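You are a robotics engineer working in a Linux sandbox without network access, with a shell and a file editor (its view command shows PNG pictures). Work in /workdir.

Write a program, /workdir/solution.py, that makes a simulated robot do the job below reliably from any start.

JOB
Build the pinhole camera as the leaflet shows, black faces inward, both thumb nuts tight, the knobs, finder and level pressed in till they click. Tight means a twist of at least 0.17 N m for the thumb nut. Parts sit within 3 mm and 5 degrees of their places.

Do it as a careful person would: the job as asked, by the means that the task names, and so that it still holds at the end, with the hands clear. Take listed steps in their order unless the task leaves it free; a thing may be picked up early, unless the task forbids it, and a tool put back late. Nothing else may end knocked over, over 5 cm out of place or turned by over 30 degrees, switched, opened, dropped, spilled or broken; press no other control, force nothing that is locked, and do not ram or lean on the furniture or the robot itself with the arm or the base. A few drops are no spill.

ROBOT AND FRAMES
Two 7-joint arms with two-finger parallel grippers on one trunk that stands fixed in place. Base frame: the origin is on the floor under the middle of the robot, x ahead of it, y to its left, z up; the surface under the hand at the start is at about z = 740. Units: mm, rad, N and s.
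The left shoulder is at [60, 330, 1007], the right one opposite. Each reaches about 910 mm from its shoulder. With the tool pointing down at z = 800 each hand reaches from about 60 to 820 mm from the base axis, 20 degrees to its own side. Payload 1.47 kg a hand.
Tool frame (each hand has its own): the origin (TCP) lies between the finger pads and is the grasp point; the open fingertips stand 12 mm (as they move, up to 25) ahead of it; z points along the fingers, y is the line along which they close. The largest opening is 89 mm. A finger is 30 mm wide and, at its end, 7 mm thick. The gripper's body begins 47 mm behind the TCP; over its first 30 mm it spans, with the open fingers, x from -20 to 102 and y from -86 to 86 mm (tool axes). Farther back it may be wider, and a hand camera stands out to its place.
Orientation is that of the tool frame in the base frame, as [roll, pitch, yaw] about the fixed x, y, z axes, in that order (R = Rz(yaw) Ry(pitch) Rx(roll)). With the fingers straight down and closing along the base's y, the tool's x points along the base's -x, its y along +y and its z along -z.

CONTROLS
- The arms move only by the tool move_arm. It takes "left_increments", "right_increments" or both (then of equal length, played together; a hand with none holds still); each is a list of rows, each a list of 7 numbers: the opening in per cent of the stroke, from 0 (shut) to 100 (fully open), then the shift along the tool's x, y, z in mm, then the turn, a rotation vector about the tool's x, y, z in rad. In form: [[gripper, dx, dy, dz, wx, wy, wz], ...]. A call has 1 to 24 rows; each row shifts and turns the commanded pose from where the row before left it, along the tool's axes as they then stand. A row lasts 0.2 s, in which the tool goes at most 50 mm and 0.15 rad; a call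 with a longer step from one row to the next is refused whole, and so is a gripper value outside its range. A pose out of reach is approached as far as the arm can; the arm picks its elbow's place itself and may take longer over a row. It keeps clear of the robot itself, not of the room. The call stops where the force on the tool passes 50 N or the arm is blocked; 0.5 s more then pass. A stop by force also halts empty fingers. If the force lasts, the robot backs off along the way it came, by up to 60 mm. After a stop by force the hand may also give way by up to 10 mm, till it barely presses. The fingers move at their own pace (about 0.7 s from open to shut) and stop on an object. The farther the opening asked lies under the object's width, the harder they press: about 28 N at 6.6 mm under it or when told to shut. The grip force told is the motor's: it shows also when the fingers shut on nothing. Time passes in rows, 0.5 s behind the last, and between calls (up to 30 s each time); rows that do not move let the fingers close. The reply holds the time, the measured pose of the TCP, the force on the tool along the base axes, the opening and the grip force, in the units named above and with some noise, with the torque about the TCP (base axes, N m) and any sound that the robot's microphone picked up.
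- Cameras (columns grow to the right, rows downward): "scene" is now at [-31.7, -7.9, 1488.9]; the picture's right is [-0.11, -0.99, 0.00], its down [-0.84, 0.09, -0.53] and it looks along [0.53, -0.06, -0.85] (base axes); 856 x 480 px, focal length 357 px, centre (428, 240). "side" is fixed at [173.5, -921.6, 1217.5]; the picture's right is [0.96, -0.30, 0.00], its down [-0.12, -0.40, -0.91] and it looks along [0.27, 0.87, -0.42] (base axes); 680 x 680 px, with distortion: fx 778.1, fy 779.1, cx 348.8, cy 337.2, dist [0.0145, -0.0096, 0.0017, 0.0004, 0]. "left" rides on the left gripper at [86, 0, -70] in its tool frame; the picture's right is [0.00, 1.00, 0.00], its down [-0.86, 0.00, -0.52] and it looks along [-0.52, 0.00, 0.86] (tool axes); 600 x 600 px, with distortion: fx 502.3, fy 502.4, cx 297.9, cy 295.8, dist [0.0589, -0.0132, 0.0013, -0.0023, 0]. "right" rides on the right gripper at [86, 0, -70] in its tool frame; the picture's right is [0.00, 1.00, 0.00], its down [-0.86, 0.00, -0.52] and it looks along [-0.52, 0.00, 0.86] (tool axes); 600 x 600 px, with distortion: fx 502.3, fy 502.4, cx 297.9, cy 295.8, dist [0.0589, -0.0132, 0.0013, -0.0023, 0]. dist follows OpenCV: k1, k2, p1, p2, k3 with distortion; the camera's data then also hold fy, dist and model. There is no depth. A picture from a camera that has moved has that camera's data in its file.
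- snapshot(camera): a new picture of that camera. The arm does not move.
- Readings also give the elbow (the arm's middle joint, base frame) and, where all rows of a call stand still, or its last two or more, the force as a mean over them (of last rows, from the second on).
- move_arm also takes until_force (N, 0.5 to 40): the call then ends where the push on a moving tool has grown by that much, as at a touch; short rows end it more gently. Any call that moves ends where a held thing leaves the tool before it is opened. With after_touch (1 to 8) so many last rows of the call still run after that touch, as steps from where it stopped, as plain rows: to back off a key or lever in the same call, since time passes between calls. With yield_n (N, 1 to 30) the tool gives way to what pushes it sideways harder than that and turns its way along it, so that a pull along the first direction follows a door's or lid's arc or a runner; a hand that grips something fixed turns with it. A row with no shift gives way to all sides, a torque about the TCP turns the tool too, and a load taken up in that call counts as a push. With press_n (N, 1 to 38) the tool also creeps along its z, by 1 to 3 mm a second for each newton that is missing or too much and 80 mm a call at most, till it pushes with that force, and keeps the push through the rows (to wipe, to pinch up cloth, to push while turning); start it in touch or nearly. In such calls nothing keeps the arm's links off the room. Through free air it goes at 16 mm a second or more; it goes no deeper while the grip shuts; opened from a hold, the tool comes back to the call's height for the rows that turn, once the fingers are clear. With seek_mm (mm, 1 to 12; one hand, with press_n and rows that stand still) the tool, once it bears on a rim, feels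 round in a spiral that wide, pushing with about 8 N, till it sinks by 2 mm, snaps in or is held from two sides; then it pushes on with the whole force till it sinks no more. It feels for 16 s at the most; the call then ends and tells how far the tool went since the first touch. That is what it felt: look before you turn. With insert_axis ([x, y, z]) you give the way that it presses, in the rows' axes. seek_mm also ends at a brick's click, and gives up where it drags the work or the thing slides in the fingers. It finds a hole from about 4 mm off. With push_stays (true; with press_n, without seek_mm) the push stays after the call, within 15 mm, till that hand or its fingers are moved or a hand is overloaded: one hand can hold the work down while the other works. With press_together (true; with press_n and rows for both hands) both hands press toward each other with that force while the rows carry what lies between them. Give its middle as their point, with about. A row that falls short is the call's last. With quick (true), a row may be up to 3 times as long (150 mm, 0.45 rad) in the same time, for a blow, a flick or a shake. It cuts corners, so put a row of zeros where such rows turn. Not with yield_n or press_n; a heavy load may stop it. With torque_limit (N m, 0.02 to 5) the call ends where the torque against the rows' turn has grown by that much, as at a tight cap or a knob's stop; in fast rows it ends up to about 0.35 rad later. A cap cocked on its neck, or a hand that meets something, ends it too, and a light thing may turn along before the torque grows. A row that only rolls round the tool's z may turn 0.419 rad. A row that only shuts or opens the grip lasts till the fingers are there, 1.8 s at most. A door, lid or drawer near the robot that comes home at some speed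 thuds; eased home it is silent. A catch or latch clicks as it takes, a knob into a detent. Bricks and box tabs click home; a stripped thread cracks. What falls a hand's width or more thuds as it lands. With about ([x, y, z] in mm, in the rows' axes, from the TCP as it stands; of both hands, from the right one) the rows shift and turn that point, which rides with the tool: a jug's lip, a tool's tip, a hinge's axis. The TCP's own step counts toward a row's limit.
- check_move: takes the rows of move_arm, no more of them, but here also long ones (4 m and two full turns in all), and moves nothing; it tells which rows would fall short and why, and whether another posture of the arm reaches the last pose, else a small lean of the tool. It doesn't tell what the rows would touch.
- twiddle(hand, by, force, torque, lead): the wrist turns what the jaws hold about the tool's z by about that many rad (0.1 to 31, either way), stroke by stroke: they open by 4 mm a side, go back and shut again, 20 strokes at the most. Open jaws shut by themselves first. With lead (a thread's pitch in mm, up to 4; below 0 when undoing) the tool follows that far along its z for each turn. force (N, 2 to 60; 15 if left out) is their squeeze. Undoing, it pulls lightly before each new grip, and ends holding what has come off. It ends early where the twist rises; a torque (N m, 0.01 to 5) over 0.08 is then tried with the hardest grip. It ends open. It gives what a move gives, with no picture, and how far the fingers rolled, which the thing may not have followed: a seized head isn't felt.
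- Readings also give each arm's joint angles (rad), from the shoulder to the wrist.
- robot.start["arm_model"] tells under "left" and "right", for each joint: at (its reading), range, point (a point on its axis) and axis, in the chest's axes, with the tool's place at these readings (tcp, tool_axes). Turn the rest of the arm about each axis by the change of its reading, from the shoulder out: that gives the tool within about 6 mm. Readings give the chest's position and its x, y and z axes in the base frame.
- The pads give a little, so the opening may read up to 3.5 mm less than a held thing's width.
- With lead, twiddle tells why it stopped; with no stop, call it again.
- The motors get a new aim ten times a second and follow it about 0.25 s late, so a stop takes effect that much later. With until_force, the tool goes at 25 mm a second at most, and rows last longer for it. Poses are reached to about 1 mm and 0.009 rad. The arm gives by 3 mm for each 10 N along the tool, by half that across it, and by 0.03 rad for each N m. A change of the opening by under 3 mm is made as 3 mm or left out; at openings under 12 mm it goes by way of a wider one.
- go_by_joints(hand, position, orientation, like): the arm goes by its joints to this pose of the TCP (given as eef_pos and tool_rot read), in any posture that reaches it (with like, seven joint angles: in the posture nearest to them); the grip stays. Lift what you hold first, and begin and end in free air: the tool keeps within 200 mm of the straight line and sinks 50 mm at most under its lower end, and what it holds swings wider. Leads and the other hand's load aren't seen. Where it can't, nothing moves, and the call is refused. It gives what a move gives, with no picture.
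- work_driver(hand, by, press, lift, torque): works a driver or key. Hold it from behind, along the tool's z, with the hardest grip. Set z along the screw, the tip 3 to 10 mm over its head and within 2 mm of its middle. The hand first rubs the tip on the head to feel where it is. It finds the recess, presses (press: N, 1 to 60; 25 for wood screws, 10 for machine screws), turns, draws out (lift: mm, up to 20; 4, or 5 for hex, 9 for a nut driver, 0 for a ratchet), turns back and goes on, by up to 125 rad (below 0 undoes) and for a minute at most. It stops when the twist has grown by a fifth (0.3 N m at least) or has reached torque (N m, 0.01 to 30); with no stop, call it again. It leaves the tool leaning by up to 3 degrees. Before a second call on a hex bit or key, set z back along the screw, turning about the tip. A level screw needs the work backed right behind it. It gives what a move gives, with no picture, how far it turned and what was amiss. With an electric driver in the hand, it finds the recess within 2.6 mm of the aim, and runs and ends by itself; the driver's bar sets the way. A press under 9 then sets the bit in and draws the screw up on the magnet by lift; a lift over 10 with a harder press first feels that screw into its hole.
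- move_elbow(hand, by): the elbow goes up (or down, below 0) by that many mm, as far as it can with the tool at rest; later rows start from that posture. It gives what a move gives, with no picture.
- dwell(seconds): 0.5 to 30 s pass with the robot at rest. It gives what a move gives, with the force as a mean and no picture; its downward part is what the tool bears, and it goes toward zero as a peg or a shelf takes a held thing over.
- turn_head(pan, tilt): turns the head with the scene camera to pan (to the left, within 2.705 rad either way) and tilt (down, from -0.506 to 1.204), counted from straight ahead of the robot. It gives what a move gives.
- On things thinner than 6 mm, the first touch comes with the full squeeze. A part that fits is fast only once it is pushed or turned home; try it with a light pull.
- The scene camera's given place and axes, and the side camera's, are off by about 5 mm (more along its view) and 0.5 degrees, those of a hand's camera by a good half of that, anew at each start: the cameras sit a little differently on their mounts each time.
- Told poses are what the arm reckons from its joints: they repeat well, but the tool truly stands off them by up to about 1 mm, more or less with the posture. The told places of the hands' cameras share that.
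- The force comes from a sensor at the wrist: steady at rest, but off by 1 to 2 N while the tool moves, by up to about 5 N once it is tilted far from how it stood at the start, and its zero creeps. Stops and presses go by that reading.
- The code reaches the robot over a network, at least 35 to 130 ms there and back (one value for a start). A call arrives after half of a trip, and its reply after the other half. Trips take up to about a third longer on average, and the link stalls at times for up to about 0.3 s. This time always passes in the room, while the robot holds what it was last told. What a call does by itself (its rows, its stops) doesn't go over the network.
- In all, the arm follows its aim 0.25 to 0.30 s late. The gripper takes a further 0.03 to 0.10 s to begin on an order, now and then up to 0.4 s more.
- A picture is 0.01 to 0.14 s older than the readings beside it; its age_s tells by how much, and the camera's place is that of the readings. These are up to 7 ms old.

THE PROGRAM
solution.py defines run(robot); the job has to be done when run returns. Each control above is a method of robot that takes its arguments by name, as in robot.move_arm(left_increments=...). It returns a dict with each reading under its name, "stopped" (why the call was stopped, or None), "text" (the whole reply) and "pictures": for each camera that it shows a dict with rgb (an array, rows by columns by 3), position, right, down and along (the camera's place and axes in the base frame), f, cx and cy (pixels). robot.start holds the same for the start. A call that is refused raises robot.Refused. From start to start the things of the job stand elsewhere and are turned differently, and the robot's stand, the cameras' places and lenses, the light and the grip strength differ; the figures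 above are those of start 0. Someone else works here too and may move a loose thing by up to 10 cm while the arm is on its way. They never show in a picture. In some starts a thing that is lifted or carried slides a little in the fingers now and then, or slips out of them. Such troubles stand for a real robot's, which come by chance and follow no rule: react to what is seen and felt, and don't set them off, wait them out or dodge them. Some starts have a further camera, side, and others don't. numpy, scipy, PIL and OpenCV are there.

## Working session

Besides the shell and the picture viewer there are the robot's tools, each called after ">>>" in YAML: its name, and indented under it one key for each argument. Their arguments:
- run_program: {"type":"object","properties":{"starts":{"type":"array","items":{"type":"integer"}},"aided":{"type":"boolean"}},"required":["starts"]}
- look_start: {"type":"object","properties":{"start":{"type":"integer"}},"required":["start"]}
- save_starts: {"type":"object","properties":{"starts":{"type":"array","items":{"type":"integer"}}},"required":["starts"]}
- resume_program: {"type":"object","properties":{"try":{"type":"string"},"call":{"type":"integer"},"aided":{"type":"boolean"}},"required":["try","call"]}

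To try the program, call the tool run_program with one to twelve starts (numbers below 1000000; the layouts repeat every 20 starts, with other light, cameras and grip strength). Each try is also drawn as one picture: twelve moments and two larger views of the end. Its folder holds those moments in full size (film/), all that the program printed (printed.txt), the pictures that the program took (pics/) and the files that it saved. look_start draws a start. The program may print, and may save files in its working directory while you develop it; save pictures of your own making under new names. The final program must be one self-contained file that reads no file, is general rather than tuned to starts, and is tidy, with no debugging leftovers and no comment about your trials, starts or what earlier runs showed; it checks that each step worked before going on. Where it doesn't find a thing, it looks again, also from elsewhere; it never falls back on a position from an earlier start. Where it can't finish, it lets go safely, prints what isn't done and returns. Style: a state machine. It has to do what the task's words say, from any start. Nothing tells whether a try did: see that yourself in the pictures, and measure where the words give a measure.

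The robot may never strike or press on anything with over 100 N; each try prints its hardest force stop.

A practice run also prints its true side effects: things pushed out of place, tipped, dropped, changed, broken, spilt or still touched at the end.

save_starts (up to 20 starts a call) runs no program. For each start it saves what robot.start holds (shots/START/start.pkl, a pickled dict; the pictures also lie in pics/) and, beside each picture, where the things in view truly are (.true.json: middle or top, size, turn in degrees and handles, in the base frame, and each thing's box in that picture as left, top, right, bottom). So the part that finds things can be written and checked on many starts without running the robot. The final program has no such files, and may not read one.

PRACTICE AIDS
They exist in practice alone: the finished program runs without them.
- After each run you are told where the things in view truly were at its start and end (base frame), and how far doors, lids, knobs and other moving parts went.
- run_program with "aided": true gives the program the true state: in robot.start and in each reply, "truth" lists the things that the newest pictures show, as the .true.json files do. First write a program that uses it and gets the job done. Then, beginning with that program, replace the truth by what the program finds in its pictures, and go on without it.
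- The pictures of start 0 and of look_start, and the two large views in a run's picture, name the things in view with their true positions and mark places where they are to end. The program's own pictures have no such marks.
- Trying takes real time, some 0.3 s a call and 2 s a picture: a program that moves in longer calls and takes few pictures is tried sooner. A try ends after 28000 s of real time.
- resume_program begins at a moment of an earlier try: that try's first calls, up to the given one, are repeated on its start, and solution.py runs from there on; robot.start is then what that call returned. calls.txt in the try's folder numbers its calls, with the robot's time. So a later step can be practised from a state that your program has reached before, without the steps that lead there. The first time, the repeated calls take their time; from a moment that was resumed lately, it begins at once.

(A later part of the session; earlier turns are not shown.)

```bash
cd /workdir/dev; ls -la; wc -l p*.py; cat p00_head.py p01_geom.py p02_shape.py
```

```text
total 9064
drwxr-xr-x 2 agent agent    4096 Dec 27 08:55 .
drwxr-xr-x 8 agent agent    4096 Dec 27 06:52 ..
-rw-r--r-- 1 agent agent     278 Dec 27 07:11 Tf.pkl
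-rw-r--r-- 1 agent agent     278 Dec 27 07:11 Tt.pkl
-rw-r--r-- 1 agent agent     979 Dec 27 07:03 base_fit.pkl
-rw-r--r-- 1 agent agent     576 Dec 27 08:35 build.py
-rw-r--r-- 1 agent agent     808 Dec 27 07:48 c1.py
-rw-r--r-- 1 agent agent     634 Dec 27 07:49 c2.py
-rw-r--r-- 1 agent agent    3328 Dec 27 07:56 c3.py
-rw-r--r-- 1 agent agent    1155 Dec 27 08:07 c4.py
-rw-r--r-- 1 agent agent    2483 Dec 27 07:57 colours.py
-rw-r--r-- 1 agent agent    1485 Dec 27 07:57 d1.py
-rw-r--r-- 1 agent agent    1269 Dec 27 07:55 d2.py
-rw-r--r-- 1 agent agent    3313 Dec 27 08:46 dbg.py
-rw-r--r-- 1 agent agent     426 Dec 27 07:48 ds.py
-rw-r--r-- 1 agent agent    1811 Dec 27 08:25 e1.py
-rw-r--r-- 1 agent agent    1205 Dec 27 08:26 e2.py
-rw-r--r-- 1 agent agent    1055 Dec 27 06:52 ex1.py
-rw-r--r-- 1 agent agent    1580 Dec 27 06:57 ex2.py
-rw-r--r-- 1 agent agent    2588 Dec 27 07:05 ex3.py
-rw-r--r-- 1 agent agent    1879 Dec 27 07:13 ex4.py
-rw-r--r-- 1 agent agent     838 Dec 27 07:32 ex5.py
-rw-r--r-- 1 agent agent    1945 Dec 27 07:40 ex6.py
-rw-r--r-- 1 agent agent    2847 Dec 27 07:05 exlib.py
-rw-r--r-- 1 agent agent     747 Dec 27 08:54 g1.py
-rw-r--r-- 1 agent agent     523 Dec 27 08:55 g2.py
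-rw-r--r-- 1 agent agent    1715 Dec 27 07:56 gmm.py
-rwxr-xr-x 1 agent agent     346 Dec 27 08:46 lg.sh
-rw-r--r-- 1 agent agent    3818 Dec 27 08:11 lib0.py
-rw-r--r-- 1 agent agent    1403 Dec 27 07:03 m1.py
-rw-r--r-- 1 agent agent    1104 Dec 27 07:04 m2.py
-rw-r--r-- 1 agent agent    1252 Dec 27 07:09 m3.py
-rw-r--r-- 1 agent agent    3154 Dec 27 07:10 m4.py
-rw-r--r-- 1 agent agent    4492 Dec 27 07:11 m5.py
-rw-r--r-- 1 agent agent    2046 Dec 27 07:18 m6.py
-rw-r--r-- 1 agent agent    6773 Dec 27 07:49 mounts.pkl
-rw-r--r-- 1 agent agent     286 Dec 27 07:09 mounts0.pkl
-rw-r--r-- 1 agent agent     608 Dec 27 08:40 off.py
-rw-r--r-- 1 agent agent     551 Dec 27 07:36 p00_head.py
-rw-r--r-- 1 agent agent    1412 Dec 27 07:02 p01_geom.py
-rw-r--r-- 1 agent agent   10560 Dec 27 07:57 p02_shape.py
-rw-r--r-- 1 agent agent   10296 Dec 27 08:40 p03_parts.py
-rw-r--r-- 1 agent agent    9477 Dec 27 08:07 p04_view.py
-rw-r--r-- 1 agent agent   11984 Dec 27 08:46 p05_find.py
-rw-r--r-- 1 agent agent   10595 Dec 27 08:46 p06_arm.py
-rw-r--r-- 1 agent agent    3212 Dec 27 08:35 p07_route.py
-rw-r--r-- 1 agent agent    7103 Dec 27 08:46 p08_bench.py
-rw-r--r-- 1 agent agent    7679 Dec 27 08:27 p09_plan.py
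-rw-r--r-- 1 agent agent    6823 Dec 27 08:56 p10_cell.py
-rw-r--r-- 1 agent agent   12109 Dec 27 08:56 p11_job.py
-rw-r--r-- 1 agent agent    1168 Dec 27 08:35 pv.py
-rw-r--r-- 1 agent agent     176 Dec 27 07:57 rs.sh
-rw-r--r-- 1 agent agent 8981191 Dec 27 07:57 samples.pkl
-rw-r--r-- 1 agent agent     626 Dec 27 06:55 show.py
-rw-r--r-- 1 agent agent     746 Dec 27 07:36 t1.py
-rw-r--r-- 1 agent agent    1559 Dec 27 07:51 tr1.py
   21 p00_head.py
   65 p01_geom.py
  207 p02_shape.py
  193 p03_parts.py
  194 p04_view.py
  229 p05_find.py
  229 p06_arm.py
   68 p07_route.py
  160 p08_bench.py
  171 p09_plan.py
  131 p10_cell.py
  274 p11_job.py
   17 pv.py
 1959 total
"""Builds the pinhole camera kit with two arms.

Parts are found by fitting their solid models to the edges in the hand cameras' pictures. Each
part is measured again in the fingers, set on its place under force control and checked. A
state machine walks through the leaflet's steps. Units: mm, rad, N; poses are 4 x 4 matrices.
"""
import functools
import itertools
import math

import cv2
import numpy as np
from scipy.spatial.transform import Rotation

cv2.setNumThreads(1)

TABLE = 740.0
HANDS = ("left", "right")
UP = np.array([0.0, 0.0, 1.0])


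# ---------------------------------------------------------------- geometry

def rot(vector):
    return cv2.Rodrigues(np.asarray(vector, float))[0]


def rotvec(matrix):
    return Rotation.from_matrix(matrix[:3, :3]).as_rotvec()


def pose(position=(0, 0, 0), rotation=None):
    T = np.eye(4)
    T[:3, 3] = position
    if rotation is not None:
        T[:3, :3] = rotation
    return T


def shift(x=0.0, y=0.0, z=0.0):
    return pose((x, y, z))


def turn(x=0.0, y=0.0, z=0.0):
    return pose(rotation=rot((x, y, z)))


def inv(T):
    return pose(-T[:3, :3].T @ T[:3, 3], T[:3, :3].T)


def apply(T, points):
    return np.asarray(points, float) @ T[:3, :3].T + T[:3, 3]


def unit(v):
    return v / (np.linalg.norm(v, axis=-1, keepdims=True) + 1e-12)


def norm(v):
    return float(np.linalg.norm(v))


def yaw_of(T):
    return math.atan2(T[1, 0], T[0, 0])


def wrap(angle):
    return (angle + math.pi) % (2 * math.pi) - math.pi


def angle_between(a, b):
    return math.acos(max(-1.0, min(1.0, float(unit(a) @ unit(b)))))


def apart(A, B):
    """Distance and angle between two poses."""
    return norm(A[:3, 3] - B[:3, 3]), norm(rotvec(A[:3, :3].T @ B[:3, :3]))


def cross(a, b):
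    return np.stack([a[..., 1] * b[..., 2] - a[..., 2] * b[..., 1],
                     a[..., 2] * b[..., 0] - a[..., 0] * b[..., 2],
                     a[..., 0] * b[..., 1] - a[..., 1] * b[..., 0]], -1)


# ---------------------------------------------------------------- solid models

PAINT = {name: i for i, name in enumerate((
    "mat", "walnut", "pine", "black", "brass", "white", "red", "blue", "green", "lime", "steel",
    "print", "grey"))}


def box(x, y, z, paint):
    """A box by its ranges; a single number is a width about zero."""
    spans = [(-v / 2, v / 2) if np.isscalar(v) else sorted(v) for v in (x, y, z)]
    return ("box", np.array(spans, float).T, paint)


def cyl(diameter, z, paint, at=(0.0, 0.0)):
    """A cylinder along z."""
    return ("cyl", np.array([at[0], at[1], diameter / 2, z[0], z[1]], float), paint)


def segment(a, b, step):
    a, b = np.asarray(a, float), np.asarray(b, float)
    n = max(1, int(round(norm(b - a) / step)))
    t = (np.arange(n) + 0.5) / n
    return a + t[:, None] * (b - a), np.tile(unit(b - a), (n, 1))


def circle(centre, radius, step, axis=2):
    n = max(10, int(round(2 * math.pi * radius / step)))
    a = np.arange(n) * 2 * math.pi / n
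    e = np.eye(3)
    u, v = e[(axis + 1) % 3], e[(axis + 2) % 3]
    c, s = np.cos(a)[:, None], np.sin(a)[:, None]
    return np.asarray(centre, float) + radius * (c * u + s * v), c * v - s * u


class Shape:
    """A union of boxes and cylinders, with sample points on the edges that a camera sees.

    discs are holes or spots (centre, diameter, axis, paint); lines are further edges.
    """

    def __init__(self, solids, discs=(), lines=(), step=2.5):
        self.solids, self.discs, self.lines, self.step = list(solids), list(discs), list(lines), step
        self.boxes = np.array([s[1] for s in solids if s[0] == "box"]).reshape(-1, 2, 3)
        self.cyls = np.array([s[1] for s in solids if s[0] == "cyl"]).reshape(-1, 5)
        self.paints = np.array([PAINT[s[2]] for kind in ("box", "cyl")
                                for s in solids if s[0] == kind])
        self.bounds = np.array(list(self.boxes) + [
            [[x - r, y - r, z0], [x + r, y + r, z1]] for x, y, r, z0, z1 in self.cyls])
        self.lo, self.hi = self.bounds[:, 0].min(0), self.bounds[:, 1].max(0)
        self.middle, self.radius = (self.lo + self.hi) / 2, norm(self.hi - self.lo) / 2
        edges = [self._real(*e) for e in self._solid_edges()]
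        edges += [circle(c, d / 2, step * 0.6, axis) for c, d, axis, _ in discs]
        edges += [segment(a, b, step) for a, b in lines]
        self.points = np.vstack([e[0] for e in edges])
        self.tangents = np.vstack([e[1] for e in edges])
        self._skin = None

    def _solid_edges(self):
        e = np.eye(3)
        for k, span in enumerate(self.boxes):
            for a, i, j in itertools.product(range(3), (0, 1), (0, 1)):
                b, c = (a + 1) % 3, (a + 2) % 3
                if span[1, a] - span[0, a] > 1.2:
                    corner = span[i, b] * e[b] + span[j, c] * e[c]
                    P, D = segment(corner + span[0, a] * e[a], corner + span[1, a] * e[a],
                                   self.step)
                    yield P, D, (2 * i - 1) * e[b], (2 * j - 1) * e[c], self.paints[k]
        for k, (x, y, r, z0, z1) in enumerate(self.cyls):
            for z, way in ((z0, -UP), (z1, UP)):
                P, D = circle((x, y, z), r, self.step * 0.8)
                yield P, D, way, cross(D, UP), self.paints[len(self.boxes) + k]

    def _real(self, P, D, n1, n2, paint):
        """Drops the samples that are buried or lie on a flat seam between like colours."""
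        outer, side1, side2 = (self.paint_at(P + 0.08 * d) for d in (n1 + n2, n1 - n2, n2 - n1))
        seam = (outer < 0) & ((side1 == paint) | (side2 == paint))
        buried = (side1 >= 0) & (side2 >= 0)
        return P[~seam & ~buried], D[~seam & ~buried]

    @property
    def skin(self):
        """Points spread over the surface, with their normals (scaled by area) and paints."""
        if self._skin is None:
            size = self.hi - self.lo
            step = math.sqrt(2 * (size @ np.roll(size, 1)) / 700)
            parts = [(P, N, np.full(len(P), paint)) for P, N, paint in self._faces(step)]
            P, N, paints = (np.concatenate(column) for column in zip(*parts))
            for centre, diameter, _, paint in self.discs:
                paints[np.linalg.norm(P - centre, axis=1) < diameter / 2] = PAINT[paint]
            keep = self.paint_at(P + 0.05 * unit(N)) < 0
            self._skin = P[keep], N[keep], paints[keep]
        return self._skin

    def _faces(self, step):
        def cells(lo, hi):
            n = max(1, int(round((hi - lo) / step)))
            return lo + (np.arange(n) + 0.5) * (hi - lo) / n, (hi - lo) / n

        for k, span in enumerate(self.boxes):
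            for a, side in itertools.product(range(3), (0, 1)):
                b, c = (a + 1) % 3, (a + 2) % 3
                (u, du), (v, dv) = cells(*span[:, b]), cells(*span[:, c])
                P = np.zeros((len(u) * len(v), 3))
                P[:, a], P[:, b], P[:, c] = span[side, a], np.repeat(u, len(v)), np.tile(v, len(u))
                if min(du, dv) > 0.5:
                    yield P, np.tile(np.eye(3)[a] * (2 * side - 1) * du * dv, (len(P), 1)), self.paints[k]
        for k, (x, y, r, z0, z1) in enumerate(self.cyls, len(self.boxes)):
            ring, along = circle((x, y, 0), r, step)
            heights, dz = cells(z0, z1)
            for z in heights:
                yield ring + z * UP, cross(along, UP) * dz * 2 * math.pi * r / len(ring), self.paints[k]
            radii, dr = cells(0, r)
            for radius, (z, way) in itertools.product(radii, ((z0, -UP), (z1, UP))):
                P = circle((x, y, z), radius, step)[0]
                yield P, np.tile(way * dr * 2 * math.pi * radius / len(P), (len(P), 1)), self.paints[k]

    def placed(self, T):
        """The solids and discs of this shape under a pose made of quarter turns about z."""
        solids = []
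        for kind, data, paint in self.solids:
            if kind == "box":
                solids.append((kind, np.sort(apply(T, data), 0), paint))
            else:
                x, y, z = apply(T, (data[0], data[1], 0))
                solids.append((kind, np.array([x, y, data[2], data[3] + z, data[4] + z]), paint))
        discs = [(apply(T, c), d, int(np.abs(T[:3, axis]).argmax()), paint)
                 for c, d, axis, paint in self.discs]
        return solids, discs, [apply(T, line) for line in self.lines]

    def lowest(self, R):
        """How far the shape reaches under its origin when turned by R."""
        down = -R[2]
        depths = [np.maximum(self.boxes[:, 0] * down, self.boxes[:, 1] * down).sum(1),
                  self.cyls[:, :2] @ down[:2] + self.cyls[:, 2] * norm(down[:2])
                  + np.maximum(self.cyls[:, 3] * down[2], self.cyls[:, 4] * down[2])]
        return float(np.concatenate(depths).max())

    def paint_at(self, P):
        """The paint of the solid that holds each point, or -1."""
        Q = P[:, None]
        inside = [((Q > self.boxes[:, 0]) & (Q < self.boxes[:, 1])).all(2),
                  (((Q[..., :2] - self.cyls[:, :2]) ** 2).sum(2) < self.cyls[:, 2] ** 2)
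                  & (Q[..., 2] > self.cyls[:, 3]) & (Q[..., 2] < self.cyls[:, 4])]
        inside = np.hstack(inside)
        return np.where(inside.any(1), self.paints[inside.argmax(1)], -1)

    def edges(self, eye):
        """Edge points and their tangents, with the cylinders' outlines as seen from eye."""
        points, tangents = [self.points], [self.tangents]
        for x, y, r, z0, z1 in self.cyls:
            dx, dy = eye[0] - x, eye[1] - y
            far = math.hypot(dx, dy)
            if far > 1.5 * r and z1 - z0 > 2:
                for side in (-1, 1):
                    a = math.atan2(dy, dx) + side * math.acos(r / far)
                    px, py = x + r * math.cos(a), y + r * math.sin(a)
                    P, D = segment((px, py, z0), (px, py, z1), self.step)
                    points.append(P)
                    tangents.append(D)
        return np.vstack(points), np.vstack(tangents)

    def cast(self, eye, rays, grow=0.0):
        """Where the rays eye + t * ray first meet the shape: t (inf for none) and paint."""
        rays = np.where(np.abs(rays) < 1e-9, 1e-9, rays).astype(np.float32)
        over = 1 / rays
        hits = []
        if len(self.boxes):
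            near, far = -np.inf, np.inf
            for a in range(3):
                t0 = (self.boxes[:, 0, a] - grow - eye[a]).astype(np.float32)[:, None] * over[:, a]
                t1 = (self.boxes[:, 1, a] + grow - eye[a]).astype(np.float32)[:, None] * over[:, a]
                near = np.maximum(near, np.minimum(t0, t1))
                far = np.minimum(far, np.maximum(t0, t1))
            hits.append(np.where((near < far) & (far > 0), near, np.inf))
        if len(self.cyls):
            x, y, r, z0, z1 = (self.cyls - [eye[0], eye[1], -grow, eye[2] + grow,
                                            eye[2] - grow]).T[..., None].astype(np.float32)
            flat = rays[:, 0] ** 2 + rays[:, 1] ** 2
            mid = (x * rays[:, 0] + y * rays[:, 1]) / flat
            left = r * r - (x * rays[:, 1] - y * rays[:, 0]) ** 2 / flat
            half = np.sqrt(np.maximum(left, 0) / flat)
            t0, t1 = z0 * over[:, 2], z1 * over[:, 2]
            near = np.maximum(mid - half, np.minimum(t0, t1))
            far = np.minimum(mid + half, np.maximum(t0, t1))
            hits.append(np.where((left > 0) & (near < far) & (far > 0), near, np.inf))
        hits = np.vstack(hits)
        first = hits.argmin(0)
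        return hits[first, np.arange(len(rays))], self.paints[first]

    def distance(self, P):
        """How far each point is from the shape; below zero inside it."""
        x, y, z = P.T
        lo, hi, c = self.boxes[:, 0, :, None], self.boxes[:, 1, :, None], self.cyls[:, :, None]
        a, b, d = (np.maximum(lo[:, i] - p, p - hi[:, i]) for i, p in enumerate((x, y, z)))
        radial = np.hypot(x - c[:, 0], y - c[:, 1]) - c[:, 2]
        a, b = np.vstack([a, radial]), np.vstack([b, np.full_like(radial, -1e3)])
        d = np.vstack([d, np.maximum(c[:, 3] - z, z - c[:, 4])])
        outside = np.sqrt(np.maximum(a, 0) ** 2 + np.maximum(b, 0) ** 2 + np.maximum(d, 0) ** 2)
        return (outside + np.minimum(np.maximum(np.maximum(a, b), d), 0)).min(0)


def joined(solids):
    """One shape from several (shape, pose) that are upright and square to each other."""
    columns = zip(*(shape.placed(T) for shape, T in solids))
    return Shape(*(list(itertools.chain(*column)) for column in columns))
```

```bash
cd /workdir/dev; cat p03_parts.py
```

```text
# ---------------------------------------------------------------- the kit
# A part's frame is that of the finished camera: x to the right as seen from the front, y to the
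# back, z up from the part's seat.

DECK, WALL, POST = 14.0, 70.0, 101.0
LID = DECK + WALL + 8.0
QUARTER = math.pi / 2
BOTH = (-1, 1)


def hole(x, y, z, diameter, axis=2, paint="black"):
    return (np.array([x, y, z], float), diameter, axis, paint)


def base_shape():
    solids = [box(179.1, 79.0, (0, DECK), "walnut"), box(139.4, 43.2, (DECK, DECK + 0.1), "black"),
              box(60.2, (-39.8, -39.5), (2, DECK - 2), "white")]
    pins = ((80, 13, 9.5, 3.4), (80, -13, 9.5, 3.4), (53, 0, 10, 3), (31, -15.2, 14, 2.5),
            (31, 2, 14, 2.5), (31, 16, 30, 2.6))
    for k in BOTH:
        solids += [cyl(d, (DECK, DECK + h), "brass", (k * x, y)) for x, y, h, d in pins]
        solids.append(cyl(5.5, (DECK, POST - 0.5), "steel", (k * 80, 0)))
    return Shape(solids)


def block_shape():
    solids = [box((-10, 5), 65.8, (0, WALL), "walnut"), box((5, 10), 43, (0, WALL), "walnut"),
              box((10, 10.1), 42, (2, WALL - 1), "black")]
    solids += [box((5, 10), (k * 28.5, k * 32.9), (0, WALL), "walnut") for k in BOTH]
    holes = [hole(0, 0, WALL, 7), hole(0, 0, 0, 7)] + [hole(0, k * 13, 0, 6) for k in BOTH]
    return Shape(solids, holes, step=2.0)


def panel_shape(front):
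    """A side panel, lined with black on its +y face; the front one has rails on both faces."""
    solids = [box(148.6, 5.8, (0, 69.7), "pine"), box(138, (2.9, 3.0), (2, 68.7), "black")]
    if not front:
        return Shape(solids, [hole(0, y, 35, 17, 1, "red") for y in (-2.9, 3.0)], step=2.0)
    for k, (way, paint) in itertools.product(BOTH, ((-1, "brass"), (1, "black"))):
        solids += [box((k * 15.5, k * 18.9), (way * 2.9, way * 7), (0, 66), paint),
                   box((k * 12, k * 18.9), (way * 7, way * 9), (0, 66), paint)]
    return Shape(solids, [hole(0, y, 35, 17.8, 1, "steel") for y in (-2.9, 3.0)], step=2.0)


def top_shape():
    holes = [hole(k * 80, 0, z, 7) for k in BOTH for z in (0, 8)]
    holes += [hole(k * 53, 0, z, 5.3) for k in BOTH for z in (0, 8)] + [hole(27.5, 0, 8, 5.3)]
    corners = [(4.55 * a, 4.55 * b, 8) for a, b in ((-1, -1), (1, -1), (1, 1), (-1, 1))]
    return Shape([box(180, 55.8, (0, 8), "walnut")], holes,
                 list(zip(corners, corners[1:] + corners[:1])), step=2.0)


def finder_shape():
    solids = [box(27, 18, (0, 4.6), "green"), box(27, 18, (23.2, 25.7), "green"),
              box(7.5, 7.5, (-5, 0), "steel")]
    solids += [box((k * 9.3, k * 13.5), 18, (4.6, 23.2), "green") for k in BOTH]
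    return Shape(solids, step=1.2)


def tube(layers, bore):
    """Coaxial cylinders (diameter, top, paint), one on the other, with a bore through them."""
    bottoms = [0] + [top for _, top, _ in layers]
    return Shape([cyl(d, (z, top), paint) for z, (d, top, paint) in zip(bottoms, layers)],
                 [hole(0, 0, 0, bore), hole(0, 0, bottoms[-1], bore)], step=1.5)


class Jaw:
    """A way to pinch a part: along its x (0) or y (1), over width, on faces that are rectangles
    (u0, u1, z0, z1), with the fingers aimed at one of the points aims (u, z)."""

    def __init__(self, axis, width, faces, aims, cost=0.0):
        self.axis, self.width, self.faces, self.aims, self.cost = axis, width, faces, aims, cost


class Kind:
    """A sort of thing.

    tints: the paints that show where it is. rests: how it can lie, as turns from upright.
    spin: its likeness under turns about z (1, 2 or 0 for round). entry: heights over its seat
    where it meets something to go on or into. fall: how far over its seat it may be let go.
    """

    def __init__(self, name, shape, tints, rests=((0, 0, 0),), spin=1, ends_alike=False,
                 jaws=(), entry=(), fall=0.0, leans=0.02, usual=1):
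        self.name, self.shape, self.spin, self.jaws = name, shape, spin, jaws
        self.tints = [PAINT[t] for t in tints.split()]
        self.rests, self.usual = [rot(r) for r in rests], usual
        self.ends_alike, self.entry, self.fall, self.leans = ends_alike, entry, fall, leans

    def likenesses(self):
        """The poses in which it looks as it does at rest."""
        count = self.spin or 24
        spins = [turn(z=2 * math.pi * i / count) for i in range(count)]
        if self.ends_alike:
            spins += [shift(z=self.shape.hi[2]) @ turn(y=math.pi) @ S for S in spins]
        return spins


UPRIGHT, OVER = (0, 0, 0), (math.pi, 0, 0)
BACK, FACE = (-QUARTER, 0, 0), (QUARTER, 0, 0)
LEFT, RIGHT = (0, -QUARTER, 0), (0, QUARTER, 0)


def grid(*ranges):
    return list(itertools.product(*ranges))


def rod_jaw(width, height):
    return Jaw(1, width, [(-1, 1, 0, height)], grid((-7, 0), (height, height - 9, height / 2)))


def slab_jaws(axis, thickness, width, height):
    """Across a slab's faces at its top, or across its narrow sides."""
    aims = [(0, height), (0, height - 10), (0, height / 2), (0, 12)]
    return (Jaw(axis, thickness, [(-width / 2, width / 2, 0, height)], aims[:2]),
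            Jaw(1 - axis, width, [(-thickness / 2, thickness / 2, 0, height)], aims, 1.5))


RAILS = Jaw(0, 37.8, [(-9, -3, 0, 66), (3, 9, 0, 66)], grid((-15, -14, 14, 15), (44, 54)), 1.0)
KINDS = {kind.name: kind for kind in (
    Kind("rack", Shape([box(279.7, 209.7, (0, 22), "pine")], step=4), "pine"),
    Kind("tray", Shape([box(249.9, 209.8, (0, 18), "pine")],
                       [hole(x, -10, 18, d) for x, d in ((-95, 6), (-35, 6), (30, 9.4), (95, 6))],
                       step=4), "pine"),
    Kind("leaflet", Shape([box(423.8, (0, 2), (0, 303), "print")], step=8), "white",
         rests=((-math.radians(30), 0, 0),)),
    Kind("base", base_shape(), "walnut black"),
    Kind("roller", tube([(10.5, 64, "steel")], 4.7), "white", (UPRIGHT, RIGHT), 0, True,
         [rod_jaw(10.5, 64)], (30,), 6),
    Kind("baffle", Shape([box(7.9, 28.8, (0, 68.5), "black")], step=1.5), "black",
         (UPRIGHT, RIGHT, BACK), 2, False, slab_jaws(0, 8, 29, 68.5), (14,), 6),
    Kind("film roll", tube([(24.7, 1.5, "black"), (24.4, 23.5, "red"), (24.4, 41.5, "white"),
                            (24.4, 63.5, "red"), (24.7, 65, "steel")], 6.3),
         "red", (UPRIGHT, RIGHT), 0, True, [rod_jaw(25, 65)], (10,), 3),
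    Kind("spool", tube([(25, 1.3, "white"), (12, 63.5, "white"), (25, 64.8, "white")], 6),
         "white", (UPRIGHT, RIGHT), 0, True,
         [Jaw(1, 25, [(-1, 1, 52, 65)], [(0, 65)]), Jaw(1, 12, [(-1, 1, 2, 63)], [(0, 36)], 1.0)],
         (10,), 3),
    Kind("end block", block_shape(), "walnut", (UPRIGHT, LEFT, RIGHT, BACK, FACE), 1, False,
         (Jaw(1, 66, [(-10, 10, 0, 70)], [(0, 70), (0, 58), (0, 35), (0, 12)]),
          Jaw(0, 20, [(-21, 21, 0, 70)], [(0, 70), (0, 35), (-33, 35), (33, 35)], 1.0)),
         (POST - DECK, 9.5), 2),
    Kind("front panel", panel_shape(True), "pine black", (UPRIGHT, BACK, FACE), 1, False,
         (Jaw(1, 18, [(-19, -12, 0, 66), (12, 19, 0, 66)], [(0, 70)]), RAILS), (WALL,), 2, usual=3),
    Kind("window panel", panel_shape(False), "pine black", (UPRIGHT, BACK, FACE), 1, False,
         [Jaw(1, 6, [(-74, 74, 0, 70)], [(0, 70)])], (WALL,), 2),
    Kind("pinhole plate", Shape([box(29.9, 2.4, (0, 68.7), "brass")], step=1.5), "brass",
         (UPRIGHT, BACK), 2, False, slab_jaws(1, 2.5, 30, 68.7), (66,), 18),
    Kind("top plate", top_shape(), "walnut", (UPRIGHT, OVER), 1, False,
         [Jaw(1, 56, [(-90, 90, 0, 8)], [(0, 8), (-60, 4), (60, 4)])], (POST - DECK - WALL,), 1),
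    Kind("thumb nut", Shape([cyl(25, (3.3, 14), "brass"), cyl(14, (0, 3.3), "brass")],
                            [hole(0, 0, 14, 7), hole(0, 0, 0, 7)], step=1.2), "brass",
         (UPRIGHT, (0, 0.85, 0), RIGHT), 0, False, [Jaw(1, 25, [(-1, 1, 3.3, 14)], grid((-4, 0), (8, 11, 14)))],
         (POST - LID,), 0, 0.2),
    Kind("knob", Shape([cyl(24.4, (3, 15.8), "grey"), cyl(13.8, (0, 3), "grey"),
                        cyl(3.8, (-15, 0), "steel")], step=1.2), "grey",
         (RIGHT, OVER, (0, 1.05, 0)), 0, False,
         [Jaw(1, 24.4, [(-1, 1, 3, 15.8)], grid((-4, -2, 0), (4, 7, 10, 13, 16)))], (15,), 4, 0.2, 3),
    Kind("level", Shape([cyl(18.2, (0, 12), "steel"), cyl(4, (-5, 0), "steel")],
                        [hole(0, 0, 12, 15.5, paint="lime")], step=1.2), "lime",
         (UPRIGHT, RIGHT, OVER), 0, False, [Jaw(1, 18.2, [(-1, 1, 0, 12)], grid((-4, -2, 0), (6, 9, 12, 14)))],
         (5,), 1, 0.2),
    Kind("finder", finder_shape(), "green", (BACK, UPRIGHT, RIGHT, OVER), 2, False,
         (Jaw(0, 27, [(-9, 9, 0, 25.7)], grid((-9, -6, -3, 0), (13, 17, 21, 25.7))),
          Jaw(1, 18, [(-13.5, 13.5, 0, 25.7)], grid((-8, -4, 0), (13, 19, 25.7)))), (5,), 2),
    Kind("shutter", Shape([box(29.7, 3.1, (0, 83.5), "blue"), box(29.6, 7.4, (83.5, 96), "blue")],
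                          step=1.5), "blue", (UPRIGHT, BACK), 2, False,
         (Jaw(1, 7.5, [(-15, 15, 83.5, 96)], [(0, 96)]),
          Jaw(0, 30, [(-2, 2, 0, 96)], [(0, 96), (0, 86), (0, 48), (0, 20)], 1.5)), (66,), 6),
)}

# Where the kit's holders keep their parts, in the holder's frame.
SLOTS = {
    "rack": [("baffle", shift(x, -75, 4) @ turn(z=QUARTER)) for x in (-95, -15)]
    + [("spool", shift(95, -75, 22)), ("front panel", shift(-50, 5, 4)),
       ("window panel", shift(-50, 80, 4)), ("pinhole plate", shift(95, 5, 4)),
       ("shutter", shift(95, 80, 4))],
    "tray": [("roller", shift(x, -75, 18)) for x in (35, 95)] + [("top plate", shift(0, 67.3, 28))],
}

# The leaflet's steps in their order: each part with its seat in the base's frame.
STEPS = (
    [("roller", shift(k * 31, 16, DECK)) for k in BOTH]
    + [("baffle", shift(k * 31, -6.6, DECK)) for k in BOTH]
    + [("film roll", shift(-53, 0, DECK)), ("spool", shift(53, 0, DECK)),
       ("end block", shift(-80, 0, DECK)), ("end block", shift(80, 0, DECK) @ turn(z=math.pi)),
       ("front panel", shift(0, -25, DECK)), ("window panel", shift(0, 25, DECK) @ turn(z=math.pi)),
       ("pinhole plate", shift(0, -20, DECK)), ("top plate", shift(0, 0, DECK + WALL))]
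    + [("thumb nut", shift(k * 80, 0, LID)) for k in BOTH]
    + [("knob", shift(k * 53, 0, LID)) for k in BOTH]
    + [("level", shift(27.5, 0, LID)), ("finder", shift(0, 0, LID)), ("shutter", shift(0, -30, DECK))])
```

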